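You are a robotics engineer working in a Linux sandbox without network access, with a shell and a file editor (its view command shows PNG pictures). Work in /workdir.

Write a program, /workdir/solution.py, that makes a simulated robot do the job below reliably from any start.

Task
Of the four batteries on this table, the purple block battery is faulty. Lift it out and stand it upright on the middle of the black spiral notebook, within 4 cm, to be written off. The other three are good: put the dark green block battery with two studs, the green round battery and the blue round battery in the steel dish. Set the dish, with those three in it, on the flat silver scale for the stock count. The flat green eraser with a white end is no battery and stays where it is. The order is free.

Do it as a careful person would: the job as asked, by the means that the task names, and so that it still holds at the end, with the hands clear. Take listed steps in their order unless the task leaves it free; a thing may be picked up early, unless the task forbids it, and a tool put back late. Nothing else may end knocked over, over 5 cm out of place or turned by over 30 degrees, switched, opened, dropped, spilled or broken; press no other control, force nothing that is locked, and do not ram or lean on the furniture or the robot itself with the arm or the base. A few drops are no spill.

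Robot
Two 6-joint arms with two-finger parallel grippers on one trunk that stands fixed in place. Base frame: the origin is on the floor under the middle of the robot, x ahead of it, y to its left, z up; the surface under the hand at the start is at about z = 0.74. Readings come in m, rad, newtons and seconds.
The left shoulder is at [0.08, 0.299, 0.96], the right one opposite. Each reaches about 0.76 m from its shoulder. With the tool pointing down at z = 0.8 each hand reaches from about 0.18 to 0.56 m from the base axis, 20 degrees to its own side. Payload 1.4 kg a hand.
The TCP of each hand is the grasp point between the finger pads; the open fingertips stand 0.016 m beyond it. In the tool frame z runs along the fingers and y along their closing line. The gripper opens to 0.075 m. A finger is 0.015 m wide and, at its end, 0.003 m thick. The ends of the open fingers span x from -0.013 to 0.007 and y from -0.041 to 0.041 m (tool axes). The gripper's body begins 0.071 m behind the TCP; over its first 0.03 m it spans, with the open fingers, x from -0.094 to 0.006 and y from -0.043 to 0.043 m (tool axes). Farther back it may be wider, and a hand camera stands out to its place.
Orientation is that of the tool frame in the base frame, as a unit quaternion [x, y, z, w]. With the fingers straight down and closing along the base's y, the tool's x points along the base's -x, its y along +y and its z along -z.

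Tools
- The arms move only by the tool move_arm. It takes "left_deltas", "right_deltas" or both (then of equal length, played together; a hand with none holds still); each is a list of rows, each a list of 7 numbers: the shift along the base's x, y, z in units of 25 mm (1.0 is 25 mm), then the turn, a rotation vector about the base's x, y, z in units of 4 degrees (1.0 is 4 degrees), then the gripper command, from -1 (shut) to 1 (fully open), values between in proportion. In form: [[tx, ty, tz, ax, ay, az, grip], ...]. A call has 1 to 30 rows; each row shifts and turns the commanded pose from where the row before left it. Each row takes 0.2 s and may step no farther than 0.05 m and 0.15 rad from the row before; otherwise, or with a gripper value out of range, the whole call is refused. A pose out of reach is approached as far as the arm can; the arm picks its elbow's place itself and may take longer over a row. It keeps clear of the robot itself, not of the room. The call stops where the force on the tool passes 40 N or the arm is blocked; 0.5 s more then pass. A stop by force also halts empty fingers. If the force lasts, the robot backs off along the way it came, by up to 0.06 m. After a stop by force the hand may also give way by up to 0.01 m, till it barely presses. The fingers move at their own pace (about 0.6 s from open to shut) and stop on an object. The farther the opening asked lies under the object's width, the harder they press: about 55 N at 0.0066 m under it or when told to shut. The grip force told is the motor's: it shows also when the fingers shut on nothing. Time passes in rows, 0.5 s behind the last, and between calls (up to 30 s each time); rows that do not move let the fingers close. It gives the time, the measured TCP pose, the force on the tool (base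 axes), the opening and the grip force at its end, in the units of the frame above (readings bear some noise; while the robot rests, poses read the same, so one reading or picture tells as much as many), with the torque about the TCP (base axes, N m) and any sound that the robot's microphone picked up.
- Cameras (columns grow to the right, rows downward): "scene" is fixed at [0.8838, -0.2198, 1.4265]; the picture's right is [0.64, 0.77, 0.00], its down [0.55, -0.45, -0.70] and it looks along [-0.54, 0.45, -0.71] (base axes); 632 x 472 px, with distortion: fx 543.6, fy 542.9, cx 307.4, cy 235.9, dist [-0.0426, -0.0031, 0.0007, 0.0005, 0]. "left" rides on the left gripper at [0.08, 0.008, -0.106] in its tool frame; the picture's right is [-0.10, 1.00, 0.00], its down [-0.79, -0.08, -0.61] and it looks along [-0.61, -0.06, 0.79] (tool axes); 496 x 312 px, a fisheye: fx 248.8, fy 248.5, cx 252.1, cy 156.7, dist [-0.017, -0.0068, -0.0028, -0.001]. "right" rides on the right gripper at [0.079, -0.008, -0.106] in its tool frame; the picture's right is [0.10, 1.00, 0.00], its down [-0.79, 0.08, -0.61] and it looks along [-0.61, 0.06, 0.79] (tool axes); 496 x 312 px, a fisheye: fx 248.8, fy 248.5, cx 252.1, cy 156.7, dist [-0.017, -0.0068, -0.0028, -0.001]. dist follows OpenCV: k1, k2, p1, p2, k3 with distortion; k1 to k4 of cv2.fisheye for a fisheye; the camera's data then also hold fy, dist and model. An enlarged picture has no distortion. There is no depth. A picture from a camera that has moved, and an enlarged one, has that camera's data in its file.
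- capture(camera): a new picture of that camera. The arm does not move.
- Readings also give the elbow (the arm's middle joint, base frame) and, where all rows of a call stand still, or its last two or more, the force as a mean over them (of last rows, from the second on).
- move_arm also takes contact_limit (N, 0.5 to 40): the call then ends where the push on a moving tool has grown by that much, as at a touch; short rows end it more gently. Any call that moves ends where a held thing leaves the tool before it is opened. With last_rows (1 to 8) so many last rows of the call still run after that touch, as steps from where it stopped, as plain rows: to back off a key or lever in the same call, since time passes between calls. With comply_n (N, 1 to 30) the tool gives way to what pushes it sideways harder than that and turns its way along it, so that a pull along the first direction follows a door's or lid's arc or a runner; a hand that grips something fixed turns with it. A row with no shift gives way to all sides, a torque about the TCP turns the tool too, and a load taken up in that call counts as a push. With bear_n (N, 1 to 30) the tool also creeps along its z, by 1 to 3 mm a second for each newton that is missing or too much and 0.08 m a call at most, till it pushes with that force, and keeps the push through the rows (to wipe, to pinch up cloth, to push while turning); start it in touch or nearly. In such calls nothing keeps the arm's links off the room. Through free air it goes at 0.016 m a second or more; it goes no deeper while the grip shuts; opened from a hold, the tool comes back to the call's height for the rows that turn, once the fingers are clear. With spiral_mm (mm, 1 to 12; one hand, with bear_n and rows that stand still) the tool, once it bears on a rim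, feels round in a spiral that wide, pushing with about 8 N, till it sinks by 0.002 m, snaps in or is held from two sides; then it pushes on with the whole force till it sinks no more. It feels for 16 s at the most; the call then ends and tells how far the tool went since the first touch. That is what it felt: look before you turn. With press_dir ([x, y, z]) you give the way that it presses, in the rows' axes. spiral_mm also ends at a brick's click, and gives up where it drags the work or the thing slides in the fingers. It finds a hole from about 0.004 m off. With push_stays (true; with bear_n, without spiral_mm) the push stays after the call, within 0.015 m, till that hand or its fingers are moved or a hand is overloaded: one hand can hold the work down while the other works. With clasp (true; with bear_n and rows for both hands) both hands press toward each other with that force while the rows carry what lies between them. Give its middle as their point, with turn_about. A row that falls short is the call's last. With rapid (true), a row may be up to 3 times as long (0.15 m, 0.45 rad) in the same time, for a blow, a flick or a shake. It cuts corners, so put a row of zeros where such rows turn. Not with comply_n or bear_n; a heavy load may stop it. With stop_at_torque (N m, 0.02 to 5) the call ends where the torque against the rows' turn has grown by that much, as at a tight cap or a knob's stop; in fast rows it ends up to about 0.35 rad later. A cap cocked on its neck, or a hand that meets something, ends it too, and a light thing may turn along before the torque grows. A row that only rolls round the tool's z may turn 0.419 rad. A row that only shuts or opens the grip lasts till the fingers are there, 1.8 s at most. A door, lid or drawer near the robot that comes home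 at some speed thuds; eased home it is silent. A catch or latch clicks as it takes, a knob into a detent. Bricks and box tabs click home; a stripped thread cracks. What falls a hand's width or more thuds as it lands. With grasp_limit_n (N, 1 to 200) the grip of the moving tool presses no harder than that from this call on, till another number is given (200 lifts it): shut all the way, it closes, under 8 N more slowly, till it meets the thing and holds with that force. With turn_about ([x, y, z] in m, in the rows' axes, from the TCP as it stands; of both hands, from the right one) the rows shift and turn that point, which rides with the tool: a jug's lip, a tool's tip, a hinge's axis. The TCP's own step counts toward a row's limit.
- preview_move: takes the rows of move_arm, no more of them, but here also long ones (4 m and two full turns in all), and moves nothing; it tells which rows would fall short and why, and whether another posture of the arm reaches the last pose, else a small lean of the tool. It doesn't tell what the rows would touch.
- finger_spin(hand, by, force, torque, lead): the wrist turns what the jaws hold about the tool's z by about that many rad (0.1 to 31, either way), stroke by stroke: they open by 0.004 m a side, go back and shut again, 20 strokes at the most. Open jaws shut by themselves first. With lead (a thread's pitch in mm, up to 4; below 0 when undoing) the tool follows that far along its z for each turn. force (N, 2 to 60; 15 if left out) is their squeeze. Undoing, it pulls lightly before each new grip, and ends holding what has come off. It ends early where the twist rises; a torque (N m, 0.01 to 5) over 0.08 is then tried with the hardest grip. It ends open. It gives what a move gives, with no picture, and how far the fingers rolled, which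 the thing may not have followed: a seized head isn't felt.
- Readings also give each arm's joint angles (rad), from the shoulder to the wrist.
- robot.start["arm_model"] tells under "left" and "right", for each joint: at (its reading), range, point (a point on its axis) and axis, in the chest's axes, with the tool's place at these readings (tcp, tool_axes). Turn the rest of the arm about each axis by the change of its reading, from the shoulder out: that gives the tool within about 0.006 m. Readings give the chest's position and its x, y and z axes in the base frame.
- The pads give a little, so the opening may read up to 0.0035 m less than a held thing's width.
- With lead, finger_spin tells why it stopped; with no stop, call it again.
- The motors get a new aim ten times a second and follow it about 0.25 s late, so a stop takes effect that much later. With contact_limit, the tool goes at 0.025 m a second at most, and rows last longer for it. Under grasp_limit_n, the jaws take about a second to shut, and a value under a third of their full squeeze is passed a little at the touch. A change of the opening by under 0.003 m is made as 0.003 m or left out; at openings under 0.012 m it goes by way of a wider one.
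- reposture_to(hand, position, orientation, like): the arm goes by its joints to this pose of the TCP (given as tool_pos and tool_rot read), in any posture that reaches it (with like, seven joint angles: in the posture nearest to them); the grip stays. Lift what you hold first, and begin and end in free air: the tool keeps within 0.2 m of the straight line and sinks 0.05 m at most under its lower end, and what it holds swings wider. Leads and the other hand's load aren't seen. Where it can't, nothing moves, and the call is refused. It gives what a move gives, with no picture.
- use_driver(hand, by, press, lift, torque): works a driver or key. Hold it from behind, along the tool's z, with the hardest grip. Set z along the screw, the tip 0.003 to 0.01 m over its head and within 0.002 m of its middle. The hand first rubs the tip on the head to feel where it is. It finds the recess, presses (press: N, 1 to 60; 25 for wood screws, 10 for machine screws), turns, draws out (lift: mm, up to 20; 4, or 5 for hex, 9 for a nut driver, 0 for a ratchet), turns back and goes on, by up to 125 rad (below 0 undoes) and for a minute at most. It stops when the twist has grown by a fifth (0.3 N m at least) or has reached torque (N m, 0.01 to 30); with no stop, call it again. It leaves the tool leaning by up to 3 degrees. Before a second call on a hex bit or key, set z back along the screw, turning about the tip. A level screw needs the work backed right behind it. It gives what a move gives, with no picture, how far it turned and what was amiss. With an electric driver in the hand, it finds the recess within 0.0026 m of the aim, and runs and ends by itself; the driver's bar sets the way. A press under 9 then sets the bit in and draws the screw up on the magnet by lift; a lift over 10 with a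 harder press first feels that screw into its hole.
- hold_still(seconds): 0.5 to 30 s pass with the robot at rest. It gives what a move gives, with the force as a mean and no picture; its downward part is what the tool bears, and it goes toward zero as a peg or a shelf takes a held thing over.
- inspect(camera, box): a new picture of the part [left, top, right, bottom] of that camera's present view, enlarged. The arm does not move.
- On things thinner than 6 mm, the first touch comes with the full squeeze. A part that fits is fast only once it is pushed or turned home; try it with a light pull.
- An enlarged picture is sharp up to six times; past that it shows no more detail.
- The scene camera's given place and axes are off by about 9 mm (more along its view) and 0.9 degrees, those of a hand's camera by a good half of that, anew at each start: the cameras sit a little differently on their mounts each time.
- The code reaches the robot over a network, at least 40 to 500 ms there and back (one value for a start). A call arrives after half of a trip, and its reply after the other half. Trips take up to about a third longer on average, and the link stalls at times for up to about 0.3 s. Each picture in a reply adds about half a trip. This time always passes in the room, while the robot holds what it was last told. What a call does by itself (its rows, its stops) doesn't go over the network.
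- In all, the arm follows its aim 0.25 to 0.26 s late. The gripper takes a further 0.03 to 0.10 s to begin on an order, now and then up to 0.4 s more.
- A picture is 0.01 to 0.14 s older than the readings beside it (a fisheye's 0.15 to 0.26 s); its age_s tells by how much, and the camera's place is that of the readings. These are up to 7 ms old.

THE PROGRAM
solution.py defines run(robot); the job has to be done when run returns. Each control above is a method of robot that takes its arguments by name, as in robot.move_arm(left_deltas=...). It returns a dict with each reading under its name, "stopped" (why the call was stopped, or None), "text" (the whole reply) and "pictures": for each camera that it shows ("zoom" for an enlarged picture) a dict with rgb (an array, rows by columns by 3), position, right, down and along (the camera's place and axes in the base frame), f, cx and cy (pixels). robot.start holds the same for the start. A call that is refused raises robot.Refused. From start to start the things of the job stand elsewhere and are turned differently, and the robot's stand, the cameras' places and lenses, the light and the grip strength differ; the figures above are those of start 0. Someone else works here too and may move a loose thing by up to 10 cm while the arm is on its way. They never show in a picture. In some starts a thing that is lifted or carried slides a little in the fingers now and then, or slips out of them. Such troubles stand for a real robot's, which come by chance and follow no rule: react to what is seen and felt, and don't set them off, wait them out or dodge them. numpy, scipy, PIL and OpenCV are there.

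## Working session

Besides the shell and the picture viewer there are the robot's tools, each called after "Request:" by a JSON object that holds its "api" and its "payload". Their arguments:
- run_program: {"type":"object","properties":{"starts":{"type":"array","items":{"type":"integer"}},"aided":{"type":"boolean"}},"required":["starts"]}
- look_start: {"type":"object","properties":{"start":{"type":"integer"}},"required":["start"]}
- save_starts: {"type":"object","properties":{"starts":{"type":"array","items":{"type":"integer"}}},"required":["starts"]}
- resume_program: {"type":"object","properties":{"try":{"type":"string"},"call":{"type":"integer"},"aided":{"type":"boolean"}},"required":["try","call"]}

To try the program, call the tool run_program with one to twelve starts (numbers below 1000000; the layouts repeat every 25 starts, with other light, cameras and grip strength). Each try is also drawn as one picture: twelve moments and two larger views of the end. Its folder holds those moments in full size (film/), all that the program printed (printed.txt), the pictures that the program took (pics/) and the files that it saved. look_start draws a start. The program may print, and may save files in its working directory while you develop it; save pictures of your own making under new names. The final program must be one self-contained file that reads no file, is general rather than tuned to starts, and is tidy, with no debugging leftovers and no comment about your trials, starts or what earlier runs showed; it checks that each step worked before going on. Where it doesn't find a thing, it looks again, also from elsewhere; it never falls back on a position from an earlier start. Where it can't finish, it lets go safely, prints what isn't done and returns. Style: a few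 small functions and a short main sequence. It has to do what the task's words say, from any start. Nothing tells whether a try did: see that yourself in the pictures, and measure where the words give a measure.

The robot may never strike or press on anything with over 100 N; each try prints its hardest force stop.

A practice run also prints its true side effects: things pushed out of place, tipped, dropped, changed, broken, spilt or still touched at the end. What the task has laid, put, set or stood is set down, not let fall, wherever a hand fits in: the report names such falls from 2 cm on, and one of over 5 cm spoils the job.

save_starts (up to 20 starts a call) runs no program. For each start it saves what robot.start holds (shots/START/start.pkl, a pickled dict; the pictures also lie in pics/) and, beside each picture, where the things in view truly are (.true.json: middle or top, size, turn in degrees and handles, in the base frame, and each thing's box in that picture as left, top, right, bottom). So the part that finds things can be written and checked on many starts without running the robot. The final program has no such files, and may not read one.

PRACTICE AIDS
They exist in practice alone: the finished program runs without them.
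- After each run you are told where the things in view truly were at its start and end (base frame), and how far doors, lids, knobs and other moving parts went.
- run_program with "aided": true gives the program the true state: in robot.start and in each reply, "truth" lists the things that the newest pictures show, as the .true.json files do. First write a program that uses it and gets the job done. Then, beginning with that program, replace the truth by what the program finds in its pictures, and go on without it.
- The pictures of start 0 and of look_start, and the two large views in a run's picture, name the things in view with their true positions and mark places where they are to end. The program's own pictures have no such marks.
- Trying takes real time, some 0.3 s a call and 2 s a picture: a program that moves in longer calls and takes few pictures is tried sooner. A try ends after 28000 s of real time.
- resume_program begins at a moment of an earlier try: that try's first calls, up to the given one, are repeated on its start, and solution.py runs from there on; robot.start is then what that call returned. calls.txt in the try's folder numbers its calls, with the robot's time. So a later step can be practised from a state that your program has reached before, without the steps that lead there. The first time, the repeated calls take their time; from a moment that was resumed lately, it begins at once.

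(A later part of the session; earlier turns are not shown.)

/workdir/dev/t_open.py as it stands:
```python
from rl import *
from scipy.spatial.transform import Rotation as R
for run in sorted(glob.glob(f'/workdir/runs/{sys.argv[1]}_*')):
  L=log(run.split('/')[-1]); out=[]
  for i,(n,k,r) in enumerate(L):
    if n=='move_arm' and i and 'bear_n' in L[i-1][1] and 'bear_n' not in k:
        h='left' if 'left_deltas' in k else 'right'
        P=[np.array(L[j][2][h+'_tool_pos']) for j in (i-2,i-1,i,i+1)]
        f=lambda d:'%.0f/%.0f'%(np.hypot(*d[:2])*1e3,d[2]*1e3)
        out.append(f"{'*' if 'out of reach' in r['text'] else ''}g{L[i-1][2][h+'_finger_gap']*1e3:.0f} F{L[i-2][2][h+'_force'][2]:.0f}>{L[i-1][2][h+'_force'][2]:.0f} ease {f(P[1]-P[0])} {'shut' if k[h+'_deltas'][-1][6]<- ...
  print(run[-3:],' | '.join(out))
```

```bash
cd /workdir && cat src/e_finding.py src/f_job.py; cat dev/hook.py; cat dev/build.sh
```

```text
# ---------------------------------------------------------------- finding

BIG = (NOTEBOOK, SCALE, DISH)
NEARBY = (0.12, 0.12)  # how far from its place in the map a thing is looked for
GIVE = {"scene": (0.001, 0.002), **dict.fromkeys(HANDS, (0.0025, 0.035))}  # a camera's doubt in height and tilt


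def floor_at(things, point):
    """The height of the topmost surface at a place."""
    return max([TABLE] + [things[name].surface for name in BIG if name in things and things[name].covers(point)])


def patches(view, colour):
    """Where over the table the picture shows patches of a colour that are about a battery's size."""
    mask = cv2.morphologyEx(view.mask(colour), cv2.MORPH_CLOSE, np.ones((3, 3)))
    _, _, stats, centres = cv2.connectedComponentsWithStats(mask)
    for area, centre in zip(stats[1:, 4], centres[1:]):
        ray = view.ray(centre)
        place = view.at_height(ray, TABLE + 0.015)
        if ray[2] < 0 and all(abs(place - WORK_MIDDLE)[:2] < WORK_REACH):
            if 4e-5 < area * view.pixel_size(place) ** 2 < 4e-3:
                yield place


def readings_of(view, colour, place, things, camera):
    """How well each small thing of this colour, resting any way, explains the patch at a place."""
    distances, ray = edge_distances(view.mask(colour), 0.003 / view.pixel_size(place)), place - view.origin
    for name in (name for name in COLOUR if COLOUR[name] == colour):
        for rest, yaw in product(resting_turns(name), np.arange(4) * np.pi / 4):
            height = abs(rest[2]) @ HALF[name]
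            pos = view.at_height(ray, floor_at(things, view.at_height(ray, TABLE + 0.01 + height)) + height)
            fit = fit_small(view, distances, Thing(name, pos, turn(UP, yaw) @ rest), GIVE[camera])
            yield studs_first(view, fit, things.get(name))


def is_like(thing, other):
    """Whether a thing is about where, and rests as, it was expected."""
    return other is not None and apart(thing.pos, other.pos) < 0.05 and abs(thing.pos - other.pos)[2] < 0.003


class Eyes:
    """The three cameras; all that they find is given in the map's frame."""

    def __init__(self, robot, arms):
        self.robot, self.arms, pictures = robot, arms, robot.start["pictures"]
        self.gains = {camera: white_balance(picture) for camera, picture in pictures.items()}
        self.brightest = {hand: pictures[hand]["rgb"].max(2) for hand in HANDS}
        self.mount = {hand: np.zeros(3) for hand in HANDS}

    def view_of(self, camera, picture):
        shift = self.arms.offset[camera] + self.arms.pose(camera)[1] @ self.mount[camera] if camera in HANDS else 0
        return View(picture, self.gains[camera], shift)

    def capture(self, camera):
        picture = self.robot.capture(camera=camera)["pictures"][camera]
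        if camera in HANDS and self.arms.gap(camera) > OPEN - 0.002:
            self.brightest[camera] = np.maximum(self.brightest[camera], picture["rgb"].max(2))
            stated = View(picture, shift=self.arms.offset[camera])
            error = mount_error(stated, self.brightest[camera], *self.arms.pose(camera))
            self.mount[camera] = self.mount[camera] if error is None else error
        return self.view_of(camera, picture)

    def enlarge(self, camera, view, place, radius):
        half = min(radius / view.pixel_size(place), view.size[1] / 2)
        middle = np.clip(view.project(place), half, view.size - half)
        box = np.r_[middle - half, middle + half].astype(int).tolist()
        return self.view_of(camera, self.robot.inspect(camera=camera, box=box)["pictures"]["zoom"])

    def small_things(self, camera, view, things, near=WORK_MIDDLE, within=1.0):
        """The batteries and the eraser that a picture shows near a place, each told by its enlarged outline."""
        fits, zooms, found = [], [], {}
        for colour in ("green", "blue", "purple"):
            for place in (place for place in patches(view, colour) if apart(place, near) < within):
                zoom = next((zoom for zoom in zooms if zoom.shows(place, 0.035)), None)
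                if zoom is None:
                    zoom = self.enlarge(camera, view, place, 0.06)
                    zooms.append(zoom)
                fits += readings_of(zoom, colour, place, things, camera)
        for fit in sorted(fits, key=lambda fit: -fit.match - 0.2 * (camera in HANDS and is_like(fit, things.get(fit.name)))):
            if fit.match > 0.55 and all(apart(fit.pos, thing.pos) > 0.013 for thing in found.values()):
                found.setdefault(fit.name, fit)
        return found

    def big_things(self, camera, view, known, found):
        """Adds the notebook, the scale and the dish to what is found, as far as a picture shows them."""
        for name in (name for name in BIG if name not in found):
            fits = [fit_big(view, name, WORK_MIDDLE + UP * HALF[name], WORK_REACH, GIVE[camera])]
            if name == DISH and SCALE in found:
                fits.append(fit_big(view, name, found[SCALE].middle + UP * HALF[name], (0.08, 0.08), GIVE[camera]))
            best = max(fits, key=lambda fit: fit.match - 10 * abs(floor_at(found, fit.pos) - fit.bottom))
            if best.match > 0.3:
                found[name] = facing(view, best, known.get(name)) if name == SCALE else best


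# ---------------------------------------------------------------- the job

LOOKOUTS = {"left": (0.4, -0.3, -1.0), "right": (1.0, 0.3, -0.4)}  # headings from the shoulder
TRIES = 10


class Bench:
    """The robot at its table, with the map of the things on it."""

    def __init__(self, robot):
        self.arms = Arms(robot)
        self.eyes = Eyes(robot, self.arms)
        self.things = {}
        self.held = None

    def cameras(self):
        """Gets the cameras ready, one after the other: the scene's, then the hands' from several lookouts."""
        self.arms.park(self.things.values())
        yield "scene"
        for hand in HANDS:
            for heading in LOOKOUTS[hand]:
                self.arms.park(self.things.values(), but=hand)
                self.arms.opening[hand] = OPEN
                pos = self.arms.shoulder(hand) + turn(UP, heading) @ [0.3, 0, 0.02]
                self.arms.travel(hand, pos, turn(UP, heading) @ DOWN, self.things.values())
                yield hand

    def survey(self):
        """Maps the table anew. What was seen in the dish, and is not seen outside, is still behind its wall."""
        found = {}
        for camera in self.cameras():
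            view = self.eyes.capture(camera)
            self.eyes.big_things(camera, view, self.things, found)
            small = {name: thing for name, thing in self.things.items() if name not in BIG}
            found = {**self.eyes.small_things(camera, view, {**small, **found}), **found}
            if DISH in found and DISH in self.things:
                carried = moved(self.things, replace(found[DISH], rot=self.things[DISH].rot))
                found.update({name: carried[name] for name in contents(self.things)
                              if name not in found or name in contents(found) and found[name].match < 0.85})
            if all(name in found for name in (*GOAL, *BIG)):
                break
        self.things = found

    def line_up(self, hand, name):
        """Corrects the arm's offset by the hand's view of a thing; a great surprise is checked by a new survey."""
        view, expected = self.eyes.capture(hand), self.things[name]
        seen = self.eyes.small_things(hand, view, self.things, expected.pos, 0.14)
        if name == DISH:
            view.hide(self.hand_outlines(hand))
            seen[name] = replace(fit_big(view, name, expected.pos, NEARBY, GIVE[hand]), rot=expected.rot)
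        if name not in seen or seen[name].match < 0.2:
            raise Setback(f"the {hand} hand's camera does not show the {name}")
        surprise = (expected.pos - seen[name].pos) * LEVEL
        if norm(surprise) > 0.025:
            self.survey()
            if name in self.things and apart(self.things[name].pos, expected.pos) < 0.01:
                self.arms.correct(hand, surprise)
            raise Setback(f"the {name} is {norm(surprise) * 100:.0f} cm from where it was expected")
        self.arms.correct(hand, surprise)
        self.things.update({other: replace(thing, pos=thing.pos + surprise) for other, thing in seen.items()
                            if other == name or thing.match > 0.8})

    def look_closely(self, hand, name):
        """Corrects the offset once more, by an enlarged picture from just above a battery."""
        thing = self.things[name]
        zoom = self.eyes.enlarge(hand, self.eyes.capture(hand), thing.pos, 0.04)
        distances = edge_distances(zoom.mask(COLOUR[name]), 0.003 / zoom.pixel_size(thing.pos))
        seen = fit_small(zoom, distances, thing, GIVE[hand])
        if seen.match < 0.45 or apart(seen.pos, thing.pos) > 0.025:
            raise Setback(f"the {name} is not between the fingers")
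        self.arms.correct(hand, thing.pos - seen.pos)
        self.things[name] = replace(seen, pos=thing.pos)

    def hand_outlines(self, hand):
        """The points of each finger, of the gripper's body and of a held thing, in the map."""
        shape = hand_shape(self.arms.gap(hand))[:66]
        parts = [np.vstack([half, half * [1, 0, 1] + [0, side * self.arms.gap(hand) / 2, 0]])
                 for side in (-1, 1) for half in [shape[shape[:, 1] * side > 0]]]
        parts += [shape[shape[:, 2] < -0.045]] + ([self.load()] if self.held else [])
        return [placed(part, *self.arms.pose(hand)) for part in parts]

    def load(self):
        """The held thing's points in the tool's axes."""
        name, hold = self.held
        return (body_shape(self.things[name]) - hold.pos) @ hold.rot

    def has_grip(self):
        hold = self.held[1]
        return 0.4 * hold.width < self.arms.gap(hold.hand) < hold.width + 0.004

    def grip_pose(self, name, hold):
        return hold.at(self.things[name].pos, self.things[name].rot)

    def approach(self, name, plan):
        """Brings a hand to above a thing, and plans anew with what it sees from there."""
        for _ in range(3):
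            hand, (pos, rot) = plan.hold.hand, self.grip_pose(name, plan.hold)
            self.arms.opening[hand] = OPEN
            self.arms.travel(hand, pos - 0.05 * rot[:, 2] * LEVEL, rot, self.things.values())
            self.line_up(hand, name)
            plan = choose(self.arms, self.things, name, [hand])
            if plan is None:
                raise Setback(f"from close by there is no safe way to take the {name}")
            new_pos, new_rot = self.grip_pose(name, plan.hold)
            if apart(new_pos, pos) < 0.03 and (new_rot * rot).sum() > 2.9:
                break
        return plan

    def grip(self, name, hold):
        """Lowers the open fingers round a thing, to the touch if it lies flat, and shuts them."""
        arms, hand, low = self.arms, hold.hand, is_low(self.things[name])
        arms.opening[hand], above = hold.gap, self.things[name].top + 0.032
        for allowed in (0.007, 0.009, 0.011):
            pos, rot = self.grip_pose(name, hold)
            arms.hover(hand, at_level(pos, above), rot, 0.004)
            arms.lower(hand, at_level(pos, above), rot)
            (self.line_up if name == DISH else self.look_closely)(hand, name)
            pos, rot = self.grip_pose(name, hold)
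            arms.hover(hand, at_level(pos, above - 0.006), rot, 0.002)
            arms.lower(hand, pos + 0.006 * low * UP, rot)
            if low:
                arms.touch(hand, pos[2] - 0.03)
            if arms.height(hand) < pos[2] + allowed:
                self.held = name, hold
                arms.set_fingers(hand, 0)
                if self.has_grip():
                    return
                self.release()
                raise Setback(f"the fingers did not close on the {name}")
            arms.rise(hand, above)
        raise Setback(f"the fingers do not get down round the {name}")

    def carry(self, spot):
        """Takes the held thing to above a spot."""
        name, hold = self.held
        pos, rot = hold.at(spot.pos, spot.rot)
        above = self.arms.travel(hold.hand, pos, rot, others(self.things, name), self.load())
        self.arms.hover(hold.hand, above, rot, 0.003)
        self.things = moved(self.things, replace(spot, pos=spot.pos + self.arms.pose(hold.hand)[0] - pos))
        if not self.has_grip():
            raise Setback(f"the {name} has slipped from the fingers")

    def aim_battery(self, goal):
        """Finds the goal once more, with the camera of the hand that is above it."""
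        name, hold = self.held
        view = self.eyes.capture(hold.hand)
        view.hide(self.hand_outlines(hold.hand))
        seen = fit_big(view, goal.name, goal.pos, NEARBY, GIVE[hold.hand])
        if seen.match < 0.2:
            raise Setback(f"the {hold.hand} hand's camera does not show the {goal.name}")
        self.things = {**moved(self.things, replace(seen, rot=goal.rot)), name: self.things[name]}

    def aim_dish(self, goal):
        """Finds the carried dish and the scale under it with the scene camera, since the dish fills the hand's view."""
        hand, view = self.held[1].hand, self.eyes.capture("scene")
        expected = self.things[DISH].pos - DISH_DROOP * UP
        dish = fit_big(view, DISH, expected, (0.04, 0.04), (0.001, 0.08))
        if dish.match > 0.45:
            self.arms.correct(hand, dish.pos - expected)
        view.hide(self.hand_outlines(hand))
        scale = fit_big(view, SCALE, goal.pos, NEARBY, GIVE["scene"])
        if scale.match > 0.25 and apart(scale.pos, goal.pos) > 0.015:
            self.things[SCALE] = facing(view, scale, goal)

    def aim(self, goal):
        """Looks at the goal once more, and gives the held thing's spot on it."""
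        name, hold = self.held
        (self.aim_dish if name == DISH else self.aim_battery)(goal)
        for plan in plans(self.arms, self.things, name, self.things[goal.name], [replace(hold, cost=0)]):
            return plan.spot
        raise Setback(f"there is no room for the {name} on the {goal.name}")

    def set_down(self, spot):
        """Lowers the held thing till it is borne. Tells how much higher than expected that was."""
        hold = self.held[1]
        pos, rot = hold.at(spot.pos, spot.rot)
        self.arms.lower(hold.hand, pos + 0.012 * UP, rot)
        self.arms.touch(hold.hand, pos[2] - 0.06)
        self.things = moved(self.things, spot)
        return self.arms.height(hold.hand) - pos[2]

    def release(self):
        (name, hold), self.held = self.held, None
        self.arms.set_fingers(hold.hand, release_gap(self.things[name], max(self.arms.gap(hold.hand), hold.width)))
        self.arms.rise(hold.hand, TABLE + 0.11)

    def transfer(self, plan):
        """Takes a thing to its goal, or to a place on the table from where that is easier."""
        name = plan.spot.name
        hold, spot, goal, _ = self.approach(name, plan)
        self.grip(name, hold)
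        self.carry(spot)
        if goal:
            spot = self.aim(goal)
            self.carry(spot)
        if self.set_down(spot) > 0.02 and name in GOOD and goal:
            raise Setback(f"the {name} has not come down on the dish's floor")
        self.release()
        if name in GOOD and goal:
            self.arms.set_fingers(hold.hand, OPEN)
            self.things.update(self.eyes.small_things(hold.hand, self.eyes.capture(hold.hand), self.things, spot.pos, 0.1))

    def let_go(self):
        """Frees the hand after a setback: what it still holds is set down, on the bare table if it can be."""
        if not self.held:
            return
        name, hold = self.held
        if self.has_grip():
            with suppress(Setback, StopIteration):
                spot = next(plans(self.arms, self.things, name, None, [replace(hold, cost=0)])).spot
                self.carry(spot)
                self.set_down(spot)
        lost = not self.has_grip()
        if not lost:
            self.arms.touch(hold.hand, TABLE)
        self.release()
        if lost and name != DISH:
            del self.things[name]


def is_done(things, name):
    if name not in things or GOAL[name] not in things:
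        return False
    thing, goal = things[name], things[GOAL[name]]
    if goal.name == DISH:
        return name in contents(things)
    return thing.rot[2, 2] > 0.9 and apart(thing.pos, goal.middle) < 0.03


def next_plan(bench, tries):
    """A plan for a thing that is not yet in its place: awkward batteries wait for the others, and the dish for all."""
    for group in ((PURPLE, *GOOD), (DISH,)):
        names = [name for name in group if {name, GOAL[name]} <= bench.things.keys()
                 and not is_done(bench.things, name) and tries[name] < TRIES]
        options = [plan for plan in (choose(bench.arms, bench.things, name) for name in names) if plan]
        if options:
            return min(options, key=lambda plan: max(plan.cost, 5))
    return None


def run(robot):
    bench, tries = Bench(robot), dict.fromkeys(GOAL, 0)
    for _ in range(len(GOAL) * TRIES):
        try:
            bench.let_go()
            bench.survey()
            plan = next_plan(bench, tries)
            if plan is None:
                break
            tries[plan.spot.name] += 1
            bench.transfer(plan)
        except (Setback, robot.Refused) as setback:
            print("Setback:", setback)
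            bench.arms.note_failure()
    with suppress(Setback, robot.Refused):
        bench.let_go()
    left = [f"the {name} is not seen on or in the {GOAL[name]}" for name in GOAL if not is_done(bench.things, name)]
    print("Not done: " + "; ".join(left) if left else "The job is done.")


# ================================================================ development hook
import pickle, time, traceback
_run, LOG = run, []
np.set_printoptions(precision=4, suppress=True, linewidth=200)


_trace, _print = open('trace.txt', 'w'), print


def print(*a):
    _print(*a, file=_trace, flush=True)
    if str(a[0]).startswith(('Setback', 'Not done', 'The job', 'Traceback', 'real time', 'NO PLAN')):
        _print(*a)


def _desc(t):
    tilt = '' if abs(t.rot[2, 2]) > .9 else ' LYING z=%s' % t.rot[:, 2].round(1)
    return '%s %s yaw %.0f m %.2f%s' % (t.name, t.pos.round(4), np.degrees(np.arctan2(t.rot[1, 0], t.rot[0, 0])), t.match, tilt)


class _Spy:
    def __init__(s, robot):
        s.r, s.start, s.Refused, s.n = robot, robot.start, robot.Refused, 0

    def __getattr__(s, name):
        def call(**k):
            r = getattr(s.r, name)(**k); s.n += 1
            LOG.append((name, k, {a: b for a, b in r.items() if a != 'pictures'}, {c: {a: b for a, b in p.items() if a != 'rgb'} for c, p in (r.get('pictures') or {}).items()}))
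            if name == 'move_arm':
                h = 'left' if 'left_deltas' in k else 'right'; d = np.array(k[h + '_deltas'])
                print('  #%d %s n=%d d=%s g=%.2f %s-> t=%.1f %s F%s gap %.4f %s %s' % (s.n, h[0], len(d), (d[:, :3].sum(0) * 25).round(1), d[-1, 6], k.get('contact_limit', 'B' * ('bear_n' in k)), r['clock'], r[h + '_tool_pos'], r[h + '_force'], r[h + '_finger_gap'], (r['stopped'] or '').replace('the force on the tool changed by as much as was asked; the commanded pose now lies on the row\'s line, as far along as the tool got', 'limit'), 'OUT OF REACH' if 'out of reach' in r['text'] else ''))
            else:
                print('  #%d %s %s' % (s.n, name, k))
                if name == 'capture' and 'truth' in r:
                    print('      TRUE', '; '.join('%s %s t%s' % (t['name'].split()[0], t['centre'], t.get('tilt')) for t in r['truth'] if 'size' in t and 'centre' in t))
            return r
        return call


def _wrap(cls, name, after):
    f = getattr(cls, name)
    def g(self, *a, **k):
        r = f(self, *a, **k); after(self, r, *a); return r
    setattr(cls, name, g)


def _show(title, things):
    print(title); [print('     ', _desc(t)) for t in things.values()]


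_wrap(Bench, 'survey', lambda b, r: _show('SURVEY offset %s' % b.arms.offset, b.things))
_wrap(Bench, 'line_up', lambda b, r, h, n: print('LINE UP', _desc(b.things[n]), 'offset', b.arms.offset[h], 'mount', b.eyes.mount[h]))
_wrap(Bench, 'look_closely', lambda b, r, h, n: print('CLOSE', _desc(b.things[n]), 'offset', b.arms.offset[h]))
_wrap(Bench, 'aim', lambda b, r, g: print('AIM', _desc(b.things[g.name]), 'was', g.pos, '->', _desc(r), 'offset', b.arms.offset[b.held[1].hand], 'held at', b.things[b.held[0]].pos))
_wrap(Bench, 'set_down', lambda b, r, s: print('SET DOWN miss %.4f' % r, 'xy', b.arms.pose(b.held[1].hand)[0] - b.held[1].at(s.pos, s.rot)[0]))
_wrap(Bench, 'grip', lambda b, r, n, h: print('GRIPPED', n, 'err', b.arms.pose(h.hand)[0] - h.at(b.things[n].pos, b.things[n].rot)[0]))
_wrap(Eyes, 'small_things', lambda e, r, c, *a: _show('  seen by ' + c, r))
_choose = choose


def choose(arms, things, name, hands=HANDS):
    t0 = time.process_time(); plan = _choose(arms, things, name, hands); t = things[name]
    if plan is None:
        print('NO PLAN', name); return None
    hold, spot, goal, cost = plan
    pos, rot = hold.at(t.pos, t.rot); p2, r2 = hold.at(spot.pos, spot.rot)
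    print('PLAN', name, hold.hand, 'pos', pos, 'z', rot[:, 2].round(2), 'y', rot[:, 1].round(2), 'gap %.3f' % hold.gap, '->', p2, 'z', r2[:, 2].round(2), 'y', r2[:, 1].round(2), goal and goal.name, 'cost %.1f' % cost, '%.1fs' % (time.process_time() - t0))
    return plan


def run(robot):
    t0 = time.time()
    try:
        _run(_Spy(robot))
    except Exception:
        print(traceback.format_exc())
    print('real time %.0f s, cpu %.0f s' % (time.time() - t0, time.process_time()))
    pickle.dump(LOG, open('log.pkl', 'wb'))


_carry = Bench.carry


def _sabotage(self, spot):
    name, hold = self.held
    _carry(self, spot)
    if name in SABOTAGE:
        SABOTAGE.remove(name)
        pos, rot = self.arms.pose(hold.hand)
        if name != DISH:
            self.arms.head_for(hold.hand, pos, rot @ turn([0, 1, 0], -0.6 if pos[0] * 1e4 % 2 < 1 else 0.5))
        self.arms.set_fingers(hold.hand, 0.05)
        self.arms.set_fingers(hold.hand, 0)
        raise Setback('sabotage ' + name)


Bench.carry = _sabotage
#!/bin/bash
cd /workdir; cat src/[a-z]_*.py > dev/sol.py
if [ "$1" = debug ]; then cat dev/sol.py dev/hook.py > solution.py; echo "SABOTAGE = [$2]" >> solution.py; elif [ "$1" = final ]; then cp dev/sol.py solution.py; fi
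```

```bash
cd /workdir && cat dev/tr.sh; cat dev/rl.py | head -60; grep -E "PLAN|Setback|SURVEY|LINE UP|CLOSE|GRIPPED|SET DOWN|purple" runs/011_start10/trace.txt | grep -v TRUE | cut -c1-230 | head -120
```

```text
#!/bin/bash
# tr.sh run from_pattern nlines
f=/workdir/runs/$1/trace.txt; [ -f $f ] || f=/workdir/runs/$1/printed.txt
awk -v pat="$2" '$0 ~ pat {f=1} f' $f | grep -v "inspect" | awk '/^SURVEY/{print; s=1; next} s&&/^      [a-z]/{next} {s=0; print}' | awk '/seen by scene/{s=1; next} s&&/^      [a-z]/{next} {s=0; print}' | head -n $3 | cut -c1-${4:-190}
"""Helpers to look at a logged run."""
import sys,glob,json,pickle,numpy as np,cv2
import sol as S
np.set_printoptions(precision=4,suppress=True,linewidth=200)
def rundir(n): return glob.glob(f"/workdir/runs/{n}" if "_" in str(n) else f"/workdir/runs/{int(n):03d}_*")[0]
def pic(run,name):
    f=glob.glob(f'{rundir(run)}/pics/{name}*.png')[0]; j=json.load(open(f[:-4]+'.json'))
    j['rgb']=cv2.imread(f)[...,::-1].copy(); return j
def log(run):
    L=pickle.load(open(rundir(run)+'/log.pkl','rb')); files=sorted(f for f in glob.glob(rundir(run)+'/pics/*.png') if '/000_' not in f); k=0; out=[]
    for name,kw,r,pics in L:
        r=dict(r)
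        if pics:
            r['files']=[]
            for c in pics: r['files'].append(files[k]); k+=1
            r['pics']=pics
        out.append((name,kw,r))
    return out
def getpic(r):
    (c,p),=r['pics'].items(); p=dict(p); p['rgb']=cv2.imread(r['files'][0])[...,::-1].copy(); return p
def sheet(ims,cols,out='/workdir/dev/v.png'):
    h=max(i.shape[0] for i in ims); w=max(i.shape[1] for i in ims); rows=(len(ims)+cols-1)//cols
    M=np.zeros((rows*h,cols*w,3),np.uint8)
    for k,i in enumerate(ims): M[k//cols*h:k//cols*h+i.shape[0],k%cols*w:k%cols*w+i.shape[1]]=i
    cv2.imwrite(out,M[...,::-1])
      purple block battery [ 0.2842 -0.0542  0.7625] yaw -52 m 0.95
SURVEY offset {'left': array([0., 0., 0.]), 'right': array([0., 0., 0.])}
      purple block battery [ 0.2842 -0.0542  0.7625] yaw -52 m 0.95
PLAN purple block battery left pos [ 0.2842 -0.0542  0.774 ] z [ 0.  0. -1.] y [0.79 0.62 0.  ] gap 0.049 -> [0.4105 0.2061 0.787 ] z [ 0.  0. -1.] y [-0.87  0.5   0.  ] notebook cost 0.1 0.3s
PLAN blue round battery right pos [ 0.2827 -0.2422  0.758 ] z [ 0.  0. -1.] y [-0.54  0.84  0.  ] gap 0.046 -> [ 0.4884 -0.079   0.772 ] z [ 0.  0. -1.] y [0.95 0.3  0.  ] dish cost 2.6 0.1s
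PLAN green round battery right pos [ 0.3706 -0.0453  0.7591] z [ 0.19  0.08 -0.98] y [-0.36  0.93  0.  ] gap 0.046 -> [ 0.4941 -0.0901  0.7731] z [ 0.16 -0.13 -0.98] y [0.63 0.78 0.  ] dish cost 0.9 0.2s
PLAN green block battery right pos [ 0.339  -0.2321  0.7591] z [ 0.18  0.11 -0.98] y [-0.52  0.85  0.  ] gap 0.049 -> [ 0.5062 -0.077   0.7731] z [ 0.18  0.11 -0.98] y [-0.52  0.85  0.  ] dish cost 0.8 0.2s
      purple block battery [ 0.2748 -0.0824  0.7625] yaw 133 m 0.99
      purple block battery [ 0.2839 -0.0543  0.7625] yaw 129 m 0.95
SURVEY offset {'left': array([0., 0., 0.]), 'right': array([0., 0., 0.])}
      purple block battery [ 0.2839 -0.0543  0.7625] yaw 129 m 0.95
Setback: the purple block battery is 3 cm from where it was expected
      purple block battery [ 0.2841 -0.0542  0.7625] yaw -52 m 0.95
SURVEY offset {'left': array([0.0093, 0.0281, 0.    ]), 'right': array([0.0093, 0.0281, 0.    ])}
      purple block battery [ 0.2841 -0.0542  0.7625] yaw -52 m 0.95
PLAN purple block battery left pos [ 0.2841 -0.0542  0.774 ] z [ 0.  0. -1.] y [0.79 0.62 0.  ] gap 0.049 -> [0.4102 0.2062 0.787 ] z [ 0.  0. -1.] y [ 0.97 -0.26  0.  ] notebook cost 0.1 0.3s
PLAN blue round battery right pos [ 0.2828 -0.2421  0.758 ] z [ 0.  0. -1.] y [-0.54  0.84  0.  ] gap 0.046 -> [ 0.4884 -0.0789  0.772 ] z [ 0.  0. -1.] y [0.95 0.3  0.  ] dish cost 2.6 0.1s
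PLAN green round battery right pos [ 0.3706 -0.0453  0.7591] z [ 0.19  0.08 -0.98] y [-0.36  0.93  0.  ] gap 0.046 -> [ 0.4994 -0.0946  0.7731] z [ 0.19 -0.08 -0.98] y [0.4  0.91 0.  ] dish cost 0.8 0.3s
PLAN green block battery right pos [ 0.3404 -0.2311  0.758 ] z [-0. -0. -1.] y [-0.51  0.86  0.  ] gap 0.049 -> [ 0.5123 -0.0642  0.772 ] z [-0.  0. -1.] y [0.96 0.27 0.  ] dish cost 0.4 0.2s
      purple block battery [ 0.2823 -0.0533  0.7625] yaw -46 m 0.99
LINE UP purple block battery [ 0.2841 -0.0542  0.7625] yaw -46 m 0.99 offset [0.0111 0.0272 0.    ] mount [ 0.0034  0.0047 -0.0078]
PLAN purple block battery left pos [ 0.2841 -0.0542  0.774 ] z [ 0.  0. -1.] y [0.72 0.7  0.  ] gap 0.049 -> [0.4102 0.2062 0.787 ] z [ 0.  0. -1.] y [ 0.97 -0.26  0.  ] notebook cost 0.2 0.1s
CLOSE purple block battery [ 0.2841 -0.0542  0.7625] yaw -43 m 0.95 offset [0.0097 0.0244 0.    ]
GRIPPED purple block battery err [-0.0001  0.0008 -0.001 ]
Setback: sabotage purple block battery
      purple block battery [0.3818 0.2108 0.7614] yaw -171 m 0.99 LYING z=[-0.2  1.   0. ]
SURVEY offset {'left': array([0.0097, 0.0244, 0.    ]), 'right': array([0.0097, 0.0244, 0.    ])}
      purple block battery [0.3818 0.2108 0.7614] yaw -171 m 0.99 LYING z=[-0.2  1.   0. ]
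PLAN purple block battery left pos [0.3797 0.2242 0.7713] z [ 0.11 -0.7  -0.71] y [0.99 0.16 0.  ] gap 0.058 -> [0.4052 0.1975 0.7892] z [ 0.35  0.61 -0.71] y [ 0.87 -0.5   0.  ] notebook cost 7.8 5.7s
PLAN blue round battery right pos [ 0.2829 -0.242   0.758 ] z [ 0.  0. -1.] y [-0.53  0.85  0.  ] gap 0.046 -> [ 0.4887 -0.0789  0.772 ] z [ 0.  0. -1.] y [0.95 0.3  0.  ] dish cost 2.7 0.1s
PLAN green round battery right pos [ 0.3706 -0.0454  0.7591] z [ 0.19  0.07 -0.98] y [-0.36  0.93  0.  ] gap 0.046 -> [ 0.4997 -0.0946  0.7731] z [ 0.19 -0.08 -0.98] y [0.4  0.91 0.  ] dish cost 0.8 0.3s
PLAN green block battery right pos [ 0.3402 -0.2313  0.758 ] z [ 0.  0. -1.] y [-0.52  0.85  0.  ] gap 0.049 -> [ 0.5125 -0.0642  0.772 ] z [ 0.  0. -1.] y [0.96 0.28 0.  ] dish cost 0.5 0.2s
      purple block battery [0.3817 0.2107 0.7614] yaw -171 m 0.99 LYING z=[-0.2  1.   0. ]
SURVEY offset {'left': array([0.0097, 0.0244, 0.    ]), 'right': array([0.0097, 0.0244, 0.    ])}
      purple block battery [0.3817 0.2107 0.7614] yaw -171 m 0.99 LYING z=[-0.2  1.   0. ]
Setback: the blue round battery is 3 cm from where it was expected
      purple block battery [0.3817 0.2108 0.7614] yaw -171 m 0.99 LYING z=[-0.2  1.  -0. ]
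SURVEY offset {'left': array([0.0097, 0.0244, 0.    ]), 'right': array([0.0001, 0.0005, 0.    ])}
      purple block battery [0.3817 0.2108 0.7614] yaw -171 m 0.99 LYING z=[-0.2  1.  -0. ]
PLAN purple block battery left pos [0.3796 0.2243 0.7713] z [ 0.11 -0.7  -0.71] y [ 0.99  0.15 -0.  ] gap 0.058 -> [0.405  0.1975 0.7892] z [ 0.35  0.61 -0.71] y [ 0.87 -0.5   0.  ] notebook cost 7.8 6.3s
PLAN blue round battery right pos [ 0.283 -0.242  0.758] z [ 0.  0. -1.] y [-0.53  0.85  0.  ] gap 0.046 -> [ 0.4884 -0.0792  0.772 ] z [ 0.  0. -1.] y [0.95 0.3  0.  ] dish cost 2.6 0.1s
PLAN green round battery right pos [ 0.3707 -0.0453  0.7591] z [ 0.19  0.08 -0.98] y [-0.36  0.93  0.  ] gap 0.046 -> [ 0.4941 -0.0902  0.7731] z [ 0.16 -0.13 -0.98] y [0.63 0.78 0.  ] dish cost 0.9 0.3s
PLAN green block battery right pos [ 0.339  -0.2319  0.7591] z [ 0.18  0.11 -0.98] y [-0.52  0.85  0.  ] gap 0.049 -> [ 0.5062 -0.0772  0.7731] z [ 0.18  0.11 -0.98] y [-0.52  0.85  0.  ] dish cost 0.8 0.2s
LINE UP blue round battery [ 0.283  -0.242   0.7471] yaw 32 m 0.87 offset [0.0002 0.0006 0.    ] mount [ 0.0008 -0.0007  0.0131]
PLAN blue round battery right pos [ 0.283 -0.242  0.758] z [ 0.  0. -1.] y [-0.53  0.85  0.  ] gap 0.046 -> [ 0.4884 -0.0792  0.772 ] z [ 0.  0. -1.] y [0.96 0.3  0.  ] dish cost 1.1 0.1s
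CLOSE blue round battery [ 0.283  -0.242   0.7471] yaw 33 m 0.83 offset [ 0.     -0.0003  0.    ]
GRIPPED blue round battery err [-0.0004  0.0013 -0.0024]
SET DOWN miss -0.0024 xy [ 0.0015  0.0016 -0.0024]
      purple block battery [0.3817 0.2108 0.7614] yaw -171 m 0.99 LYING z=[-0.2  1.   0. ]
SURVEY offset {'left': array([0.0097, 0.0244, 0.    ]), 'right': array([ 0.    , -0.0003,  0.    ])}
      purple block battery [0.3817 0.2108 0.7614] yaw -171 m 0.99 LYING z=[-0.2  1.   0. ]
PLAN purple block battery left pos [0.3797 0.2243 0.7713] z [ 0.11 -0.7  -0.71] y [0.99 0.15 0.  ] gap 0.058 -> [0.4058 0.1974 0.7892] z [ 0.35  0.61 -0.71] y [ 0.87 -0.5   0.  ] notebook cost 7.8 6.6s
PLAN green round battery right pos [ 0.3691 -0.0459  0.7595] z [ 0.38  0.15 -0.91] y [-0.36  0.93  0.  ] gap 0.046 -> [ 0.5368 -0.0881  0.7735] z [ 0.16  0.37 -0.91] y [-0.91  0.4   0.  ] dish cost 1.6 0.2s
PLAN green block battery right pos [ 0.3421 -0.2301  0.7593] z [-0.22 -0.13 -0.97] y [-0.52  0.86  0.  ] gap 0.049 -> [ 0.5181 -0.0573  0.7733] z [-0.07  0.25 -0.97] y [0.96 0.28 0.  ] dish cost 2.8 0.2s
LINE UP green round battery [ 0.3721 -0.0448  0.7471] yaw -160 m 0.93 offset [ 0.002  -0.0001  0.    ] mount [ 0.001  -0.0008  0.0135]
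PLAN green round battery right pos [ 0.3691 -0.0459  0.7595] z [ 0.38  0.14 -0.91] y [-0.35  0.94  0.  ] gap 0.046 -> [ 0.5368 -0.0881  0.7735] z [ 0.17  0.37 -0.91] y [-0.91  0.41  0.  ] dish cost 1.6 0.2s
CLOSE green round battery [ 0.3721 -0.0448  0.7471] yaw -160 m 0.96 offset [0.0018 0.0005 0.    ]
GRIPPED green round battery err [ 0.0004  0.003  -0.003 ]
SET DOWN miss -0.0028 xy [ 0.0009  0.0004 -0.0028]
      purple block battery [0.3818 0.2107 0.7614] yaw -171 m 0.99 LYING z=[-0.2  1.  -0. ]
SURVEY offset {'left': array([0.0097, 0.0244, 0.    ]), 'right': array([0.0018, 0.0005, 0.    ])}
      purple block battery [0.3818 0.2107 0.7614] yaw -171 m 0.99 LYING z=[-0.2  1.  -0. ]
PLAN purple block battery left pos [0.3797 0.2242 0.7713] z [ 0.11 -0.7  -0.71] y [0.99 0.15 0.  ] gap 0.058 -> [0.4056 0.1975 0.7892] z [ 0.35  0.61 -0.71] y [ 0.87 -0.5  -0.  ] notebook cost 7.8 8.9s
PLAN green block battery right pos [ 0.3379 -0.2328  0.7595] z [ 0.35  0.21 -0.91] y [-0.52  0.85  0.  ] gap 0.049 -> [ 0.5111 -0.0491  0.7735] z [ 0.39  0.11 -0.91] y [-0.28  0.96  0.  ] dish cost 4.8 0.3s
LINE UP green block battery [ 0.3475 -0.2269  0.7528] yaw 32 m 0.73 LYING z=[0.9 0.5 0. ] offset [-0.0144 -0.0157  0.    ] mount [ 0.0011 -0.0006  0.0134]
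PLAN green block battery right pos [ 0.3515 -0.2244  0.7595] z [ 0.35  0.21 -0.91] y [-0.52  0.85  0.  ] gap 0.049 -> [ 0.516  -0.0483  0.7735] z [ 0.09  0.4  -0.91] y [-0.97  0.23  0.  ] dish cost 5.3 0.2s
CLOSE green block battery [ 0.3475 -0.2269  0.7528] yaw 32 m 0.66 LYING z=[0.8 0.5 0. ] offset [-0.0139 -0.0163  0.    ]
GRIPPED green block battery err [-0.0006  0.0005 -0.0038]
SET DOWN miss -0.0025 xy [ 0.0016  0.0011 -0.0025]
      purple block battery [0.3818 0.2107 0.7614] yaw -171 m 0.99 LYING z=[-0.2  1.   0. ]
SURVEY offset {'left': array([0.0097, 0.0244, 0.    ]), 'right': array([-0.0139, -0.0163,  0.    ])}
      purple block battery [0.3818 0.2107 0.7614] yaw -171 m 0.99 LYING z=[-0.2  1.   0. ]
PLAN purple block battery left pos [0.3798 0.2242 0.7713] z [ 0.11 -0.7  -0.71] y [0.99 0.15 0.  ] gap 0.058 -> [0.406  0.1974 0.7892] z [ 0.35  0.61 -0.71] y [ 0.87 -0.5   0.  ] notebook cost 7.8 8.1s
      purple block battery [0.3898 0.2291 0.7614] yaw 9 m 0.98 LYING z=[ 0.2 -1.   0. ]
LINE UP purple block battery [0.3818 0.2107 0.7614] yaw 9 m 0.98 LYING z=[ 0.2 -1.   0. ] offset [0.0017 0.0059 0.    ] mount [ 0.0024  0.003  -0.0079]
PLAN purple block battery left pos [0.3831 0.2028 0.771 ] z [-0.  0. -1.] y [ 0.99  0.16 -0.  ] gap 0.058 -> [ 0.2662 -0.145   0.758 ] z [-0. -0. -1.] y [-0.63  0.78 -0.  ] None cost 9.8 8.1s
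      purple block battery [0.3787 0.2042 0.7614] yaw -170 m 0.93 LYING z=[-0.2  1.  -0. ]
LINE UP purple block battery [0.3818 0.2107 0.7614] yaw -170 m 0.93 LYING z=[-0.2  1.  -0. ] offset [0.0048 0.0124 0.    ] mount [ 0.0045  0.0033 -0.0081]
PLAN purple block battery left pos [0.3794 0.2241 0.7713] z [ 0.12 -0.7  -0.71] y [0.98 0.18 0.  ] gap 0.058 -> [0.406  0.1974 0.7892] z [ 0.35  0.61 -0.71] y [ 0.87 -0.5  -0.  ] notebook cost 8.5 6.4s
      purple block battery [0.3857 0.2186 0.7614] yaw 9 m 0.97 LYING z=[ 0.2 -1.   0. ]
LINE UP purple block battery [0.3818 0.2107 0.7614] yaw 9 m 0.97 LYING z=[ 0.2 -1.   0. ] offset [0.0009 0.0045 0.    ] mount [ 0.0024  0.0034 -0.0082]
PLAN purple block battery left pos [0.3831 0.2028 0.771 ] z [ 0.  0. -1.] y [0.99 0.16 0.  ] gap 0.058 -> [ 0.2662 -0.145   0.758 ] z [ 0.  0. -1.] y [-0.63  0.78  0.  ] None cost 9.8 7.7s
CLOSE purple block battery [0.3818 0.2107 0.7614] yaw 10 m 0.94 LYING z=[ 0.2 -1.   0. ] offset [0.0061 0.0136 0.    ]
GRIPPED purple block battery err [ 0.0062 -0.0005 -0.0025]
SET DOWN miss 0.0102 xy [-0.0007 -0.0046  0.0102]
      purple block battery [ 0.2602 -0.15    0.7484] yaw -55 m 0.97 LYING z=[-0.8 -0.6  0. ]
SURVEY offset {'left': array([0.0061, 0.0136, 0.    ]), 'right': array([-0.0139, -0.0163,  0.    ])}
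      purple block battery [ 0.2602 -0.15    0.7484] yaw -55 m 0.97 LYING z=[-0.8 -0.6  0. ]
PLAN purple block battery right pos [ 0.2553 -0.1534  0.7593] z [-0.21 -0.15 -0.97] y [-0.58  0.82  0.  ] gap 0.058 -> [ 0.3546 -0.1475  0.7593] z [-0.24  0.11 -0.97] y [0.42 0.91 0.  ] None cost 9.8 3.2s
      purple block battery [ 0.2415 -0.1696  0.7484] yaw -55 m 0.99 LYING z=[-0.8 -0.6 -0. ]
      purple block battery [ 0.26   -0.1501  0.7484] yaw -55 m 0.96 LYING z=[-0.8 -0.6  0. ]
SURVEY offset {'left': array([0.0061, 0.0136, 0.    ]), 'right': array([-0.0139, -0.0163,  0.    ])}
      purple block battery [ 0.26   -0.1501  0.7484] yaw -55 m 0.96 LYING z=[-0.8 -0.6  0. ]
Setback: the purple block battery is 3 cm from where it was expected
      purple block battery [ 0.2601 -0.15    0.7484] yaw -55 m 0.97 LYING z=[-0.8 -0.6  0. ]
SURVEY offset {'left': array([0.0061, 0.0136, 0.    ]), 'right': array([0.0048, 0.0033, 0.    ])}
      purple block battery [ 0.2601 -0.15    0.7484] yaw -55 m 0.97 LYING z=[-0.8 -0.6  0. ]
PLAN purple block battery right pos [ 0.2553 -0.1535  0.7593] z [-0.21 -0.15 -0.97] y [-0.58  0.82  0.  ] gap 0.058 -> [ 0.3566 -0.0452  0.7593] z [-0.15  0.21 -0.97] y [0.82 0.58 0.  ] None cost 9.8 3.5s
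      purple block battery [ 0.2612 -0.1496  0.7484] yaw -55 m 0.97 LYING z=[-0.8 -0.6 -0. ]
LINE UP purple block battery [ 0.2601 -0.15    0.7484] yaw -55 m 0.97 LYING z=[-0.8 -0.6 -0. ] offset [0.0037 0.0029 0.    ] mount [ 0.0012 -0.0007  0.0128]
PLAN purple block battery right pos [ 0.2553 -0.1535  0.7593] z [-0.21 -0.15 -0.97] y [-0.58  0.82  0.  ] gap 0.058 -> [ 0.3546 -0.1475  0.7593] z [-0.24  0.11 -0.97] y [0.42 0.91 0.  ] None cost 9.8 2.1s
CLOSE purple block battery [ 0.2601 -0.15    0.7484] yaw -55 m 0.96 LYING z=[-0.8 -0.6 -0. ] offset [0.0033 0.0026 0.    ]
GRIPPED purple block battery err [ 0.0032  0.0024 -0.0007]
SET DOWN miss -0.0013 xy [ 0.001   0.0004 -0.0013]
      purple block battery [ 0.3551 -0.1483  0.7484] yaw -113 m 0.96 LYING z=[-0.9  0.4 -0. ]
SURVEY offset {'left': array([0.0061, 0.0136, 0.    ]), 'right': array([0.0033, 0.0026, 0.    ])}
      purple block battery [ 0.3551 -0.1483  0.7484] yaw -113 m 0.96 LYING z=[-0.9  0.4 -0. ]
PLAN purple block battery left pos [ 0.3425 -0.1429  0.7583] z [ 0.65 -0.28 -0.71] y [0.39 0.92 0.  ] gap 0.058 -> [0.4044 0.1973 0.7892] z [ 0.35  0.61 -0.71] y [ 0.87 -0.5  -0.  ] notebook cost 7.8 5.7s
      purple block battery [ 0.3654 -0.1746  0.7484] yaw -110 m 0.66 LYING z=[-0.9  0.3 -0. ]
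      purple block battery [ 0.3548 -0.1483  0.7484] yaw -114 m 0.96 LYING z=[-0.9  0.4 -0. ]
SURVEY offset {'left': array([0.0061, 0.0136, 0.    ]), 'right': array([0.0033, 0.0026, 0.    ])}
      purple block battery [ 0.3548 -0.1483  0.7484] yaw -114 m 0.96 LYING z=[-0.9  0.4 -0. ]
Setback: the purple block battery is 3 cm from where it was expected
      purple block battery [ 0.355  -0.1483  0.7484] yaw -113 m 0.96 LYING z=[-0.9  0.4 -0. ]
SURVEY offset {'left': array([-0.0043,  0.0399,  0.    ]), 'right': array([0.0033, 0.0026, 0.    ])}
      purple block battery [ 0.355  -0.1483  0.7484] yaw -113 m 0.96 LYING z=[-0.9  0.4 -0. ]
PLAN purple block battery left pos [ 0.3425 -0.1429  0.7583] z [ 0.65 -0.28 -0.71] y [0.4  0.92 0.  ] gap 0.058 -> [0.4041 0.1973 0.7892] z [ 0.35  0.61 -0.71] y [ 0.87 -0.5   0.  ] notebook cost 7.8 5.4s
Setback: the left hand's camera does not show the purple block battery
      purple block battery [ 0.3549 -0.1482  0.7484] yaw -113 m 0.96 LYING z=[-0.9  0.4 -0. ]
SURVEY offset {'left': array([-0.0043,  0.0399,  0.    ]), 'right': array([0.0033, 0.0026, 0.    ])}
```

```bash
cd /workdir && python3 dev/t_open.py 011 | head -60
```

```text
t10 g46 F8>4 ease 0/0 shut 1/-0 up 6/17 | g13 F8>4 ease 1/0 open 0/1 up 8/1 | g46 F9>6 ease 0/0 shut 3/-0 up 12/8 | g13 F8>6 ease 0/0 open 1/1 up 2/0 | g48 F9>6 ease 0/0 shut 1/-0 up 8/15 | g16 F6>5 ease 1/0 open 1/1 up 5/0 | g58 F7>6 ease 0/0 shut 6/-1 up 13/11 | g25 F6>5 ease 1/-0 open 15/-1 up 1/2 | g58 F7>5 ease 0/0 shut 1/0 up 5/13 | g25 F8>5 ease 0/0 open 7/2 up 12/8 | g58 F8>5 ease 0/0 shut 2/-0 up 5/11 | g25 F8>5 ease 0/0 open 1/1 up 6/13 | g58 F9>6 ease 0/1 open 0/1 up 9/2 | g58 F8>6 ease 0/0 open 1/1 up 4/2 | g58 F8>6 ease 0/0 open 0/2 up 6/3 | g58 F7>5 ease 0/0 shut 5/-0 up 3/12 | g25 F8>6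 ease 0/0 open 6/2 up 12/14 | g5 F3>2 ease 0/0 open 1/0 up 5/16
t11 g46 F8>5 ease 0/0 shut 3/-0 up 4/19 | g13 F7>6 ease 1/0 open 1/-1 up 8/11 | g46 F8>4 ease 0/0 shut 1/0 up 9/11 | g13 F7>5 ease 0/0 open 2/-0 up 12/5 | g16 F6>4 ease 0/0 open 0/-3 up 8/10 | g2 F4>1 ease 0/0 open 7/2 up 2/17
t13 g46 F7>5 ease 0/0 shut 12/-1 up 4/13 | g13 F7>5 ease 0/0 open 0/-1 up 9/8 | g46 F9>6 ease 0/0 shut 9/-1 up 4/18 | g13 F7>5 ease 0/0 open 2/-0 up 9/8 | g16 F6>5 ease 1/0 open 0/-2 up 9/6 | g58 F7>6 ease 0/0 shut 2/-1 up 21/4 | g25 F8>5 ease 0/0 open 10/4 up 10/14 | g4 F3>2 ease 0/0 open 10/3 up 3/12
rt2 g46 F8>5 ease 0/0 shut 3/-0 up 11/15 | g13 F6>5 ease 0/0 open 1/-1 up 11/2 | g46 F8>6 ease 0/0 shut 3/-0 up 9/7 | g13 F6>5 ease 1/1 open 1/-1 up 5/1 | g49 F8>5 ease 0/0 shut 1/-0 up 9/11 | g15 F6>6 ease 0/0 open 2/0 up 4/2 | g58 F9>6 ease 0/0 open 9/11 up 7/11 | g58 F5>5 ease 0/0 shut 1/-0 up 12/9 | g25 F8>6 ease 0/0 open 15/6 up 17/7 | g5 F4>1 ease 0/0 open 7/1 up 3/15
rt5 g46 F8>5 ease 0/0 shut 1/0 up 7/13 | g13 F7>6 ease 0/0 open 1/1 up 6/3 | g46 F8>5 ease 0/0 shut 1/0 up 10/5 | g13 F7>5 ease 0/0 open 1/1 up 7/3 | g16 F6>4 ease 0/0 open 1/1 up 4/4 | g49 F8>6 ease 0/0 shut 0/0 up 8/3 | g16 F8>5 ease 0/1 open 1/1 up 6/2 | g49 F8>6 ease 0/0 shut 2/0 up 7/6 | g16 F6>6 ease 0/0 open 2/-4 up 4/5 | g3 F4>4 ease 0/0 open 1/1 up 12/1
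rt7 g46 F8>6 ease 0/0 shut 9/-1 up 9/6 | g13 F6>5 ease 0/0 open 1/-2 up 8/4 | g46 F8>5 ease 0/0 shut 2/-1 up 8/18 | g13 F7>5 ease 1/0 open 1/0 up 8/2 | g25 F6>4 ease 1/1 open 0/1 up 9/-1 | g58 F6>6 ease 0/0 shut 3/-1 up 16/9 | g25 F7>6 ease 0/0 open 2/2 up 3/11 | g5 F3>1 ease 0/0 open 5/0 up 1/18
```

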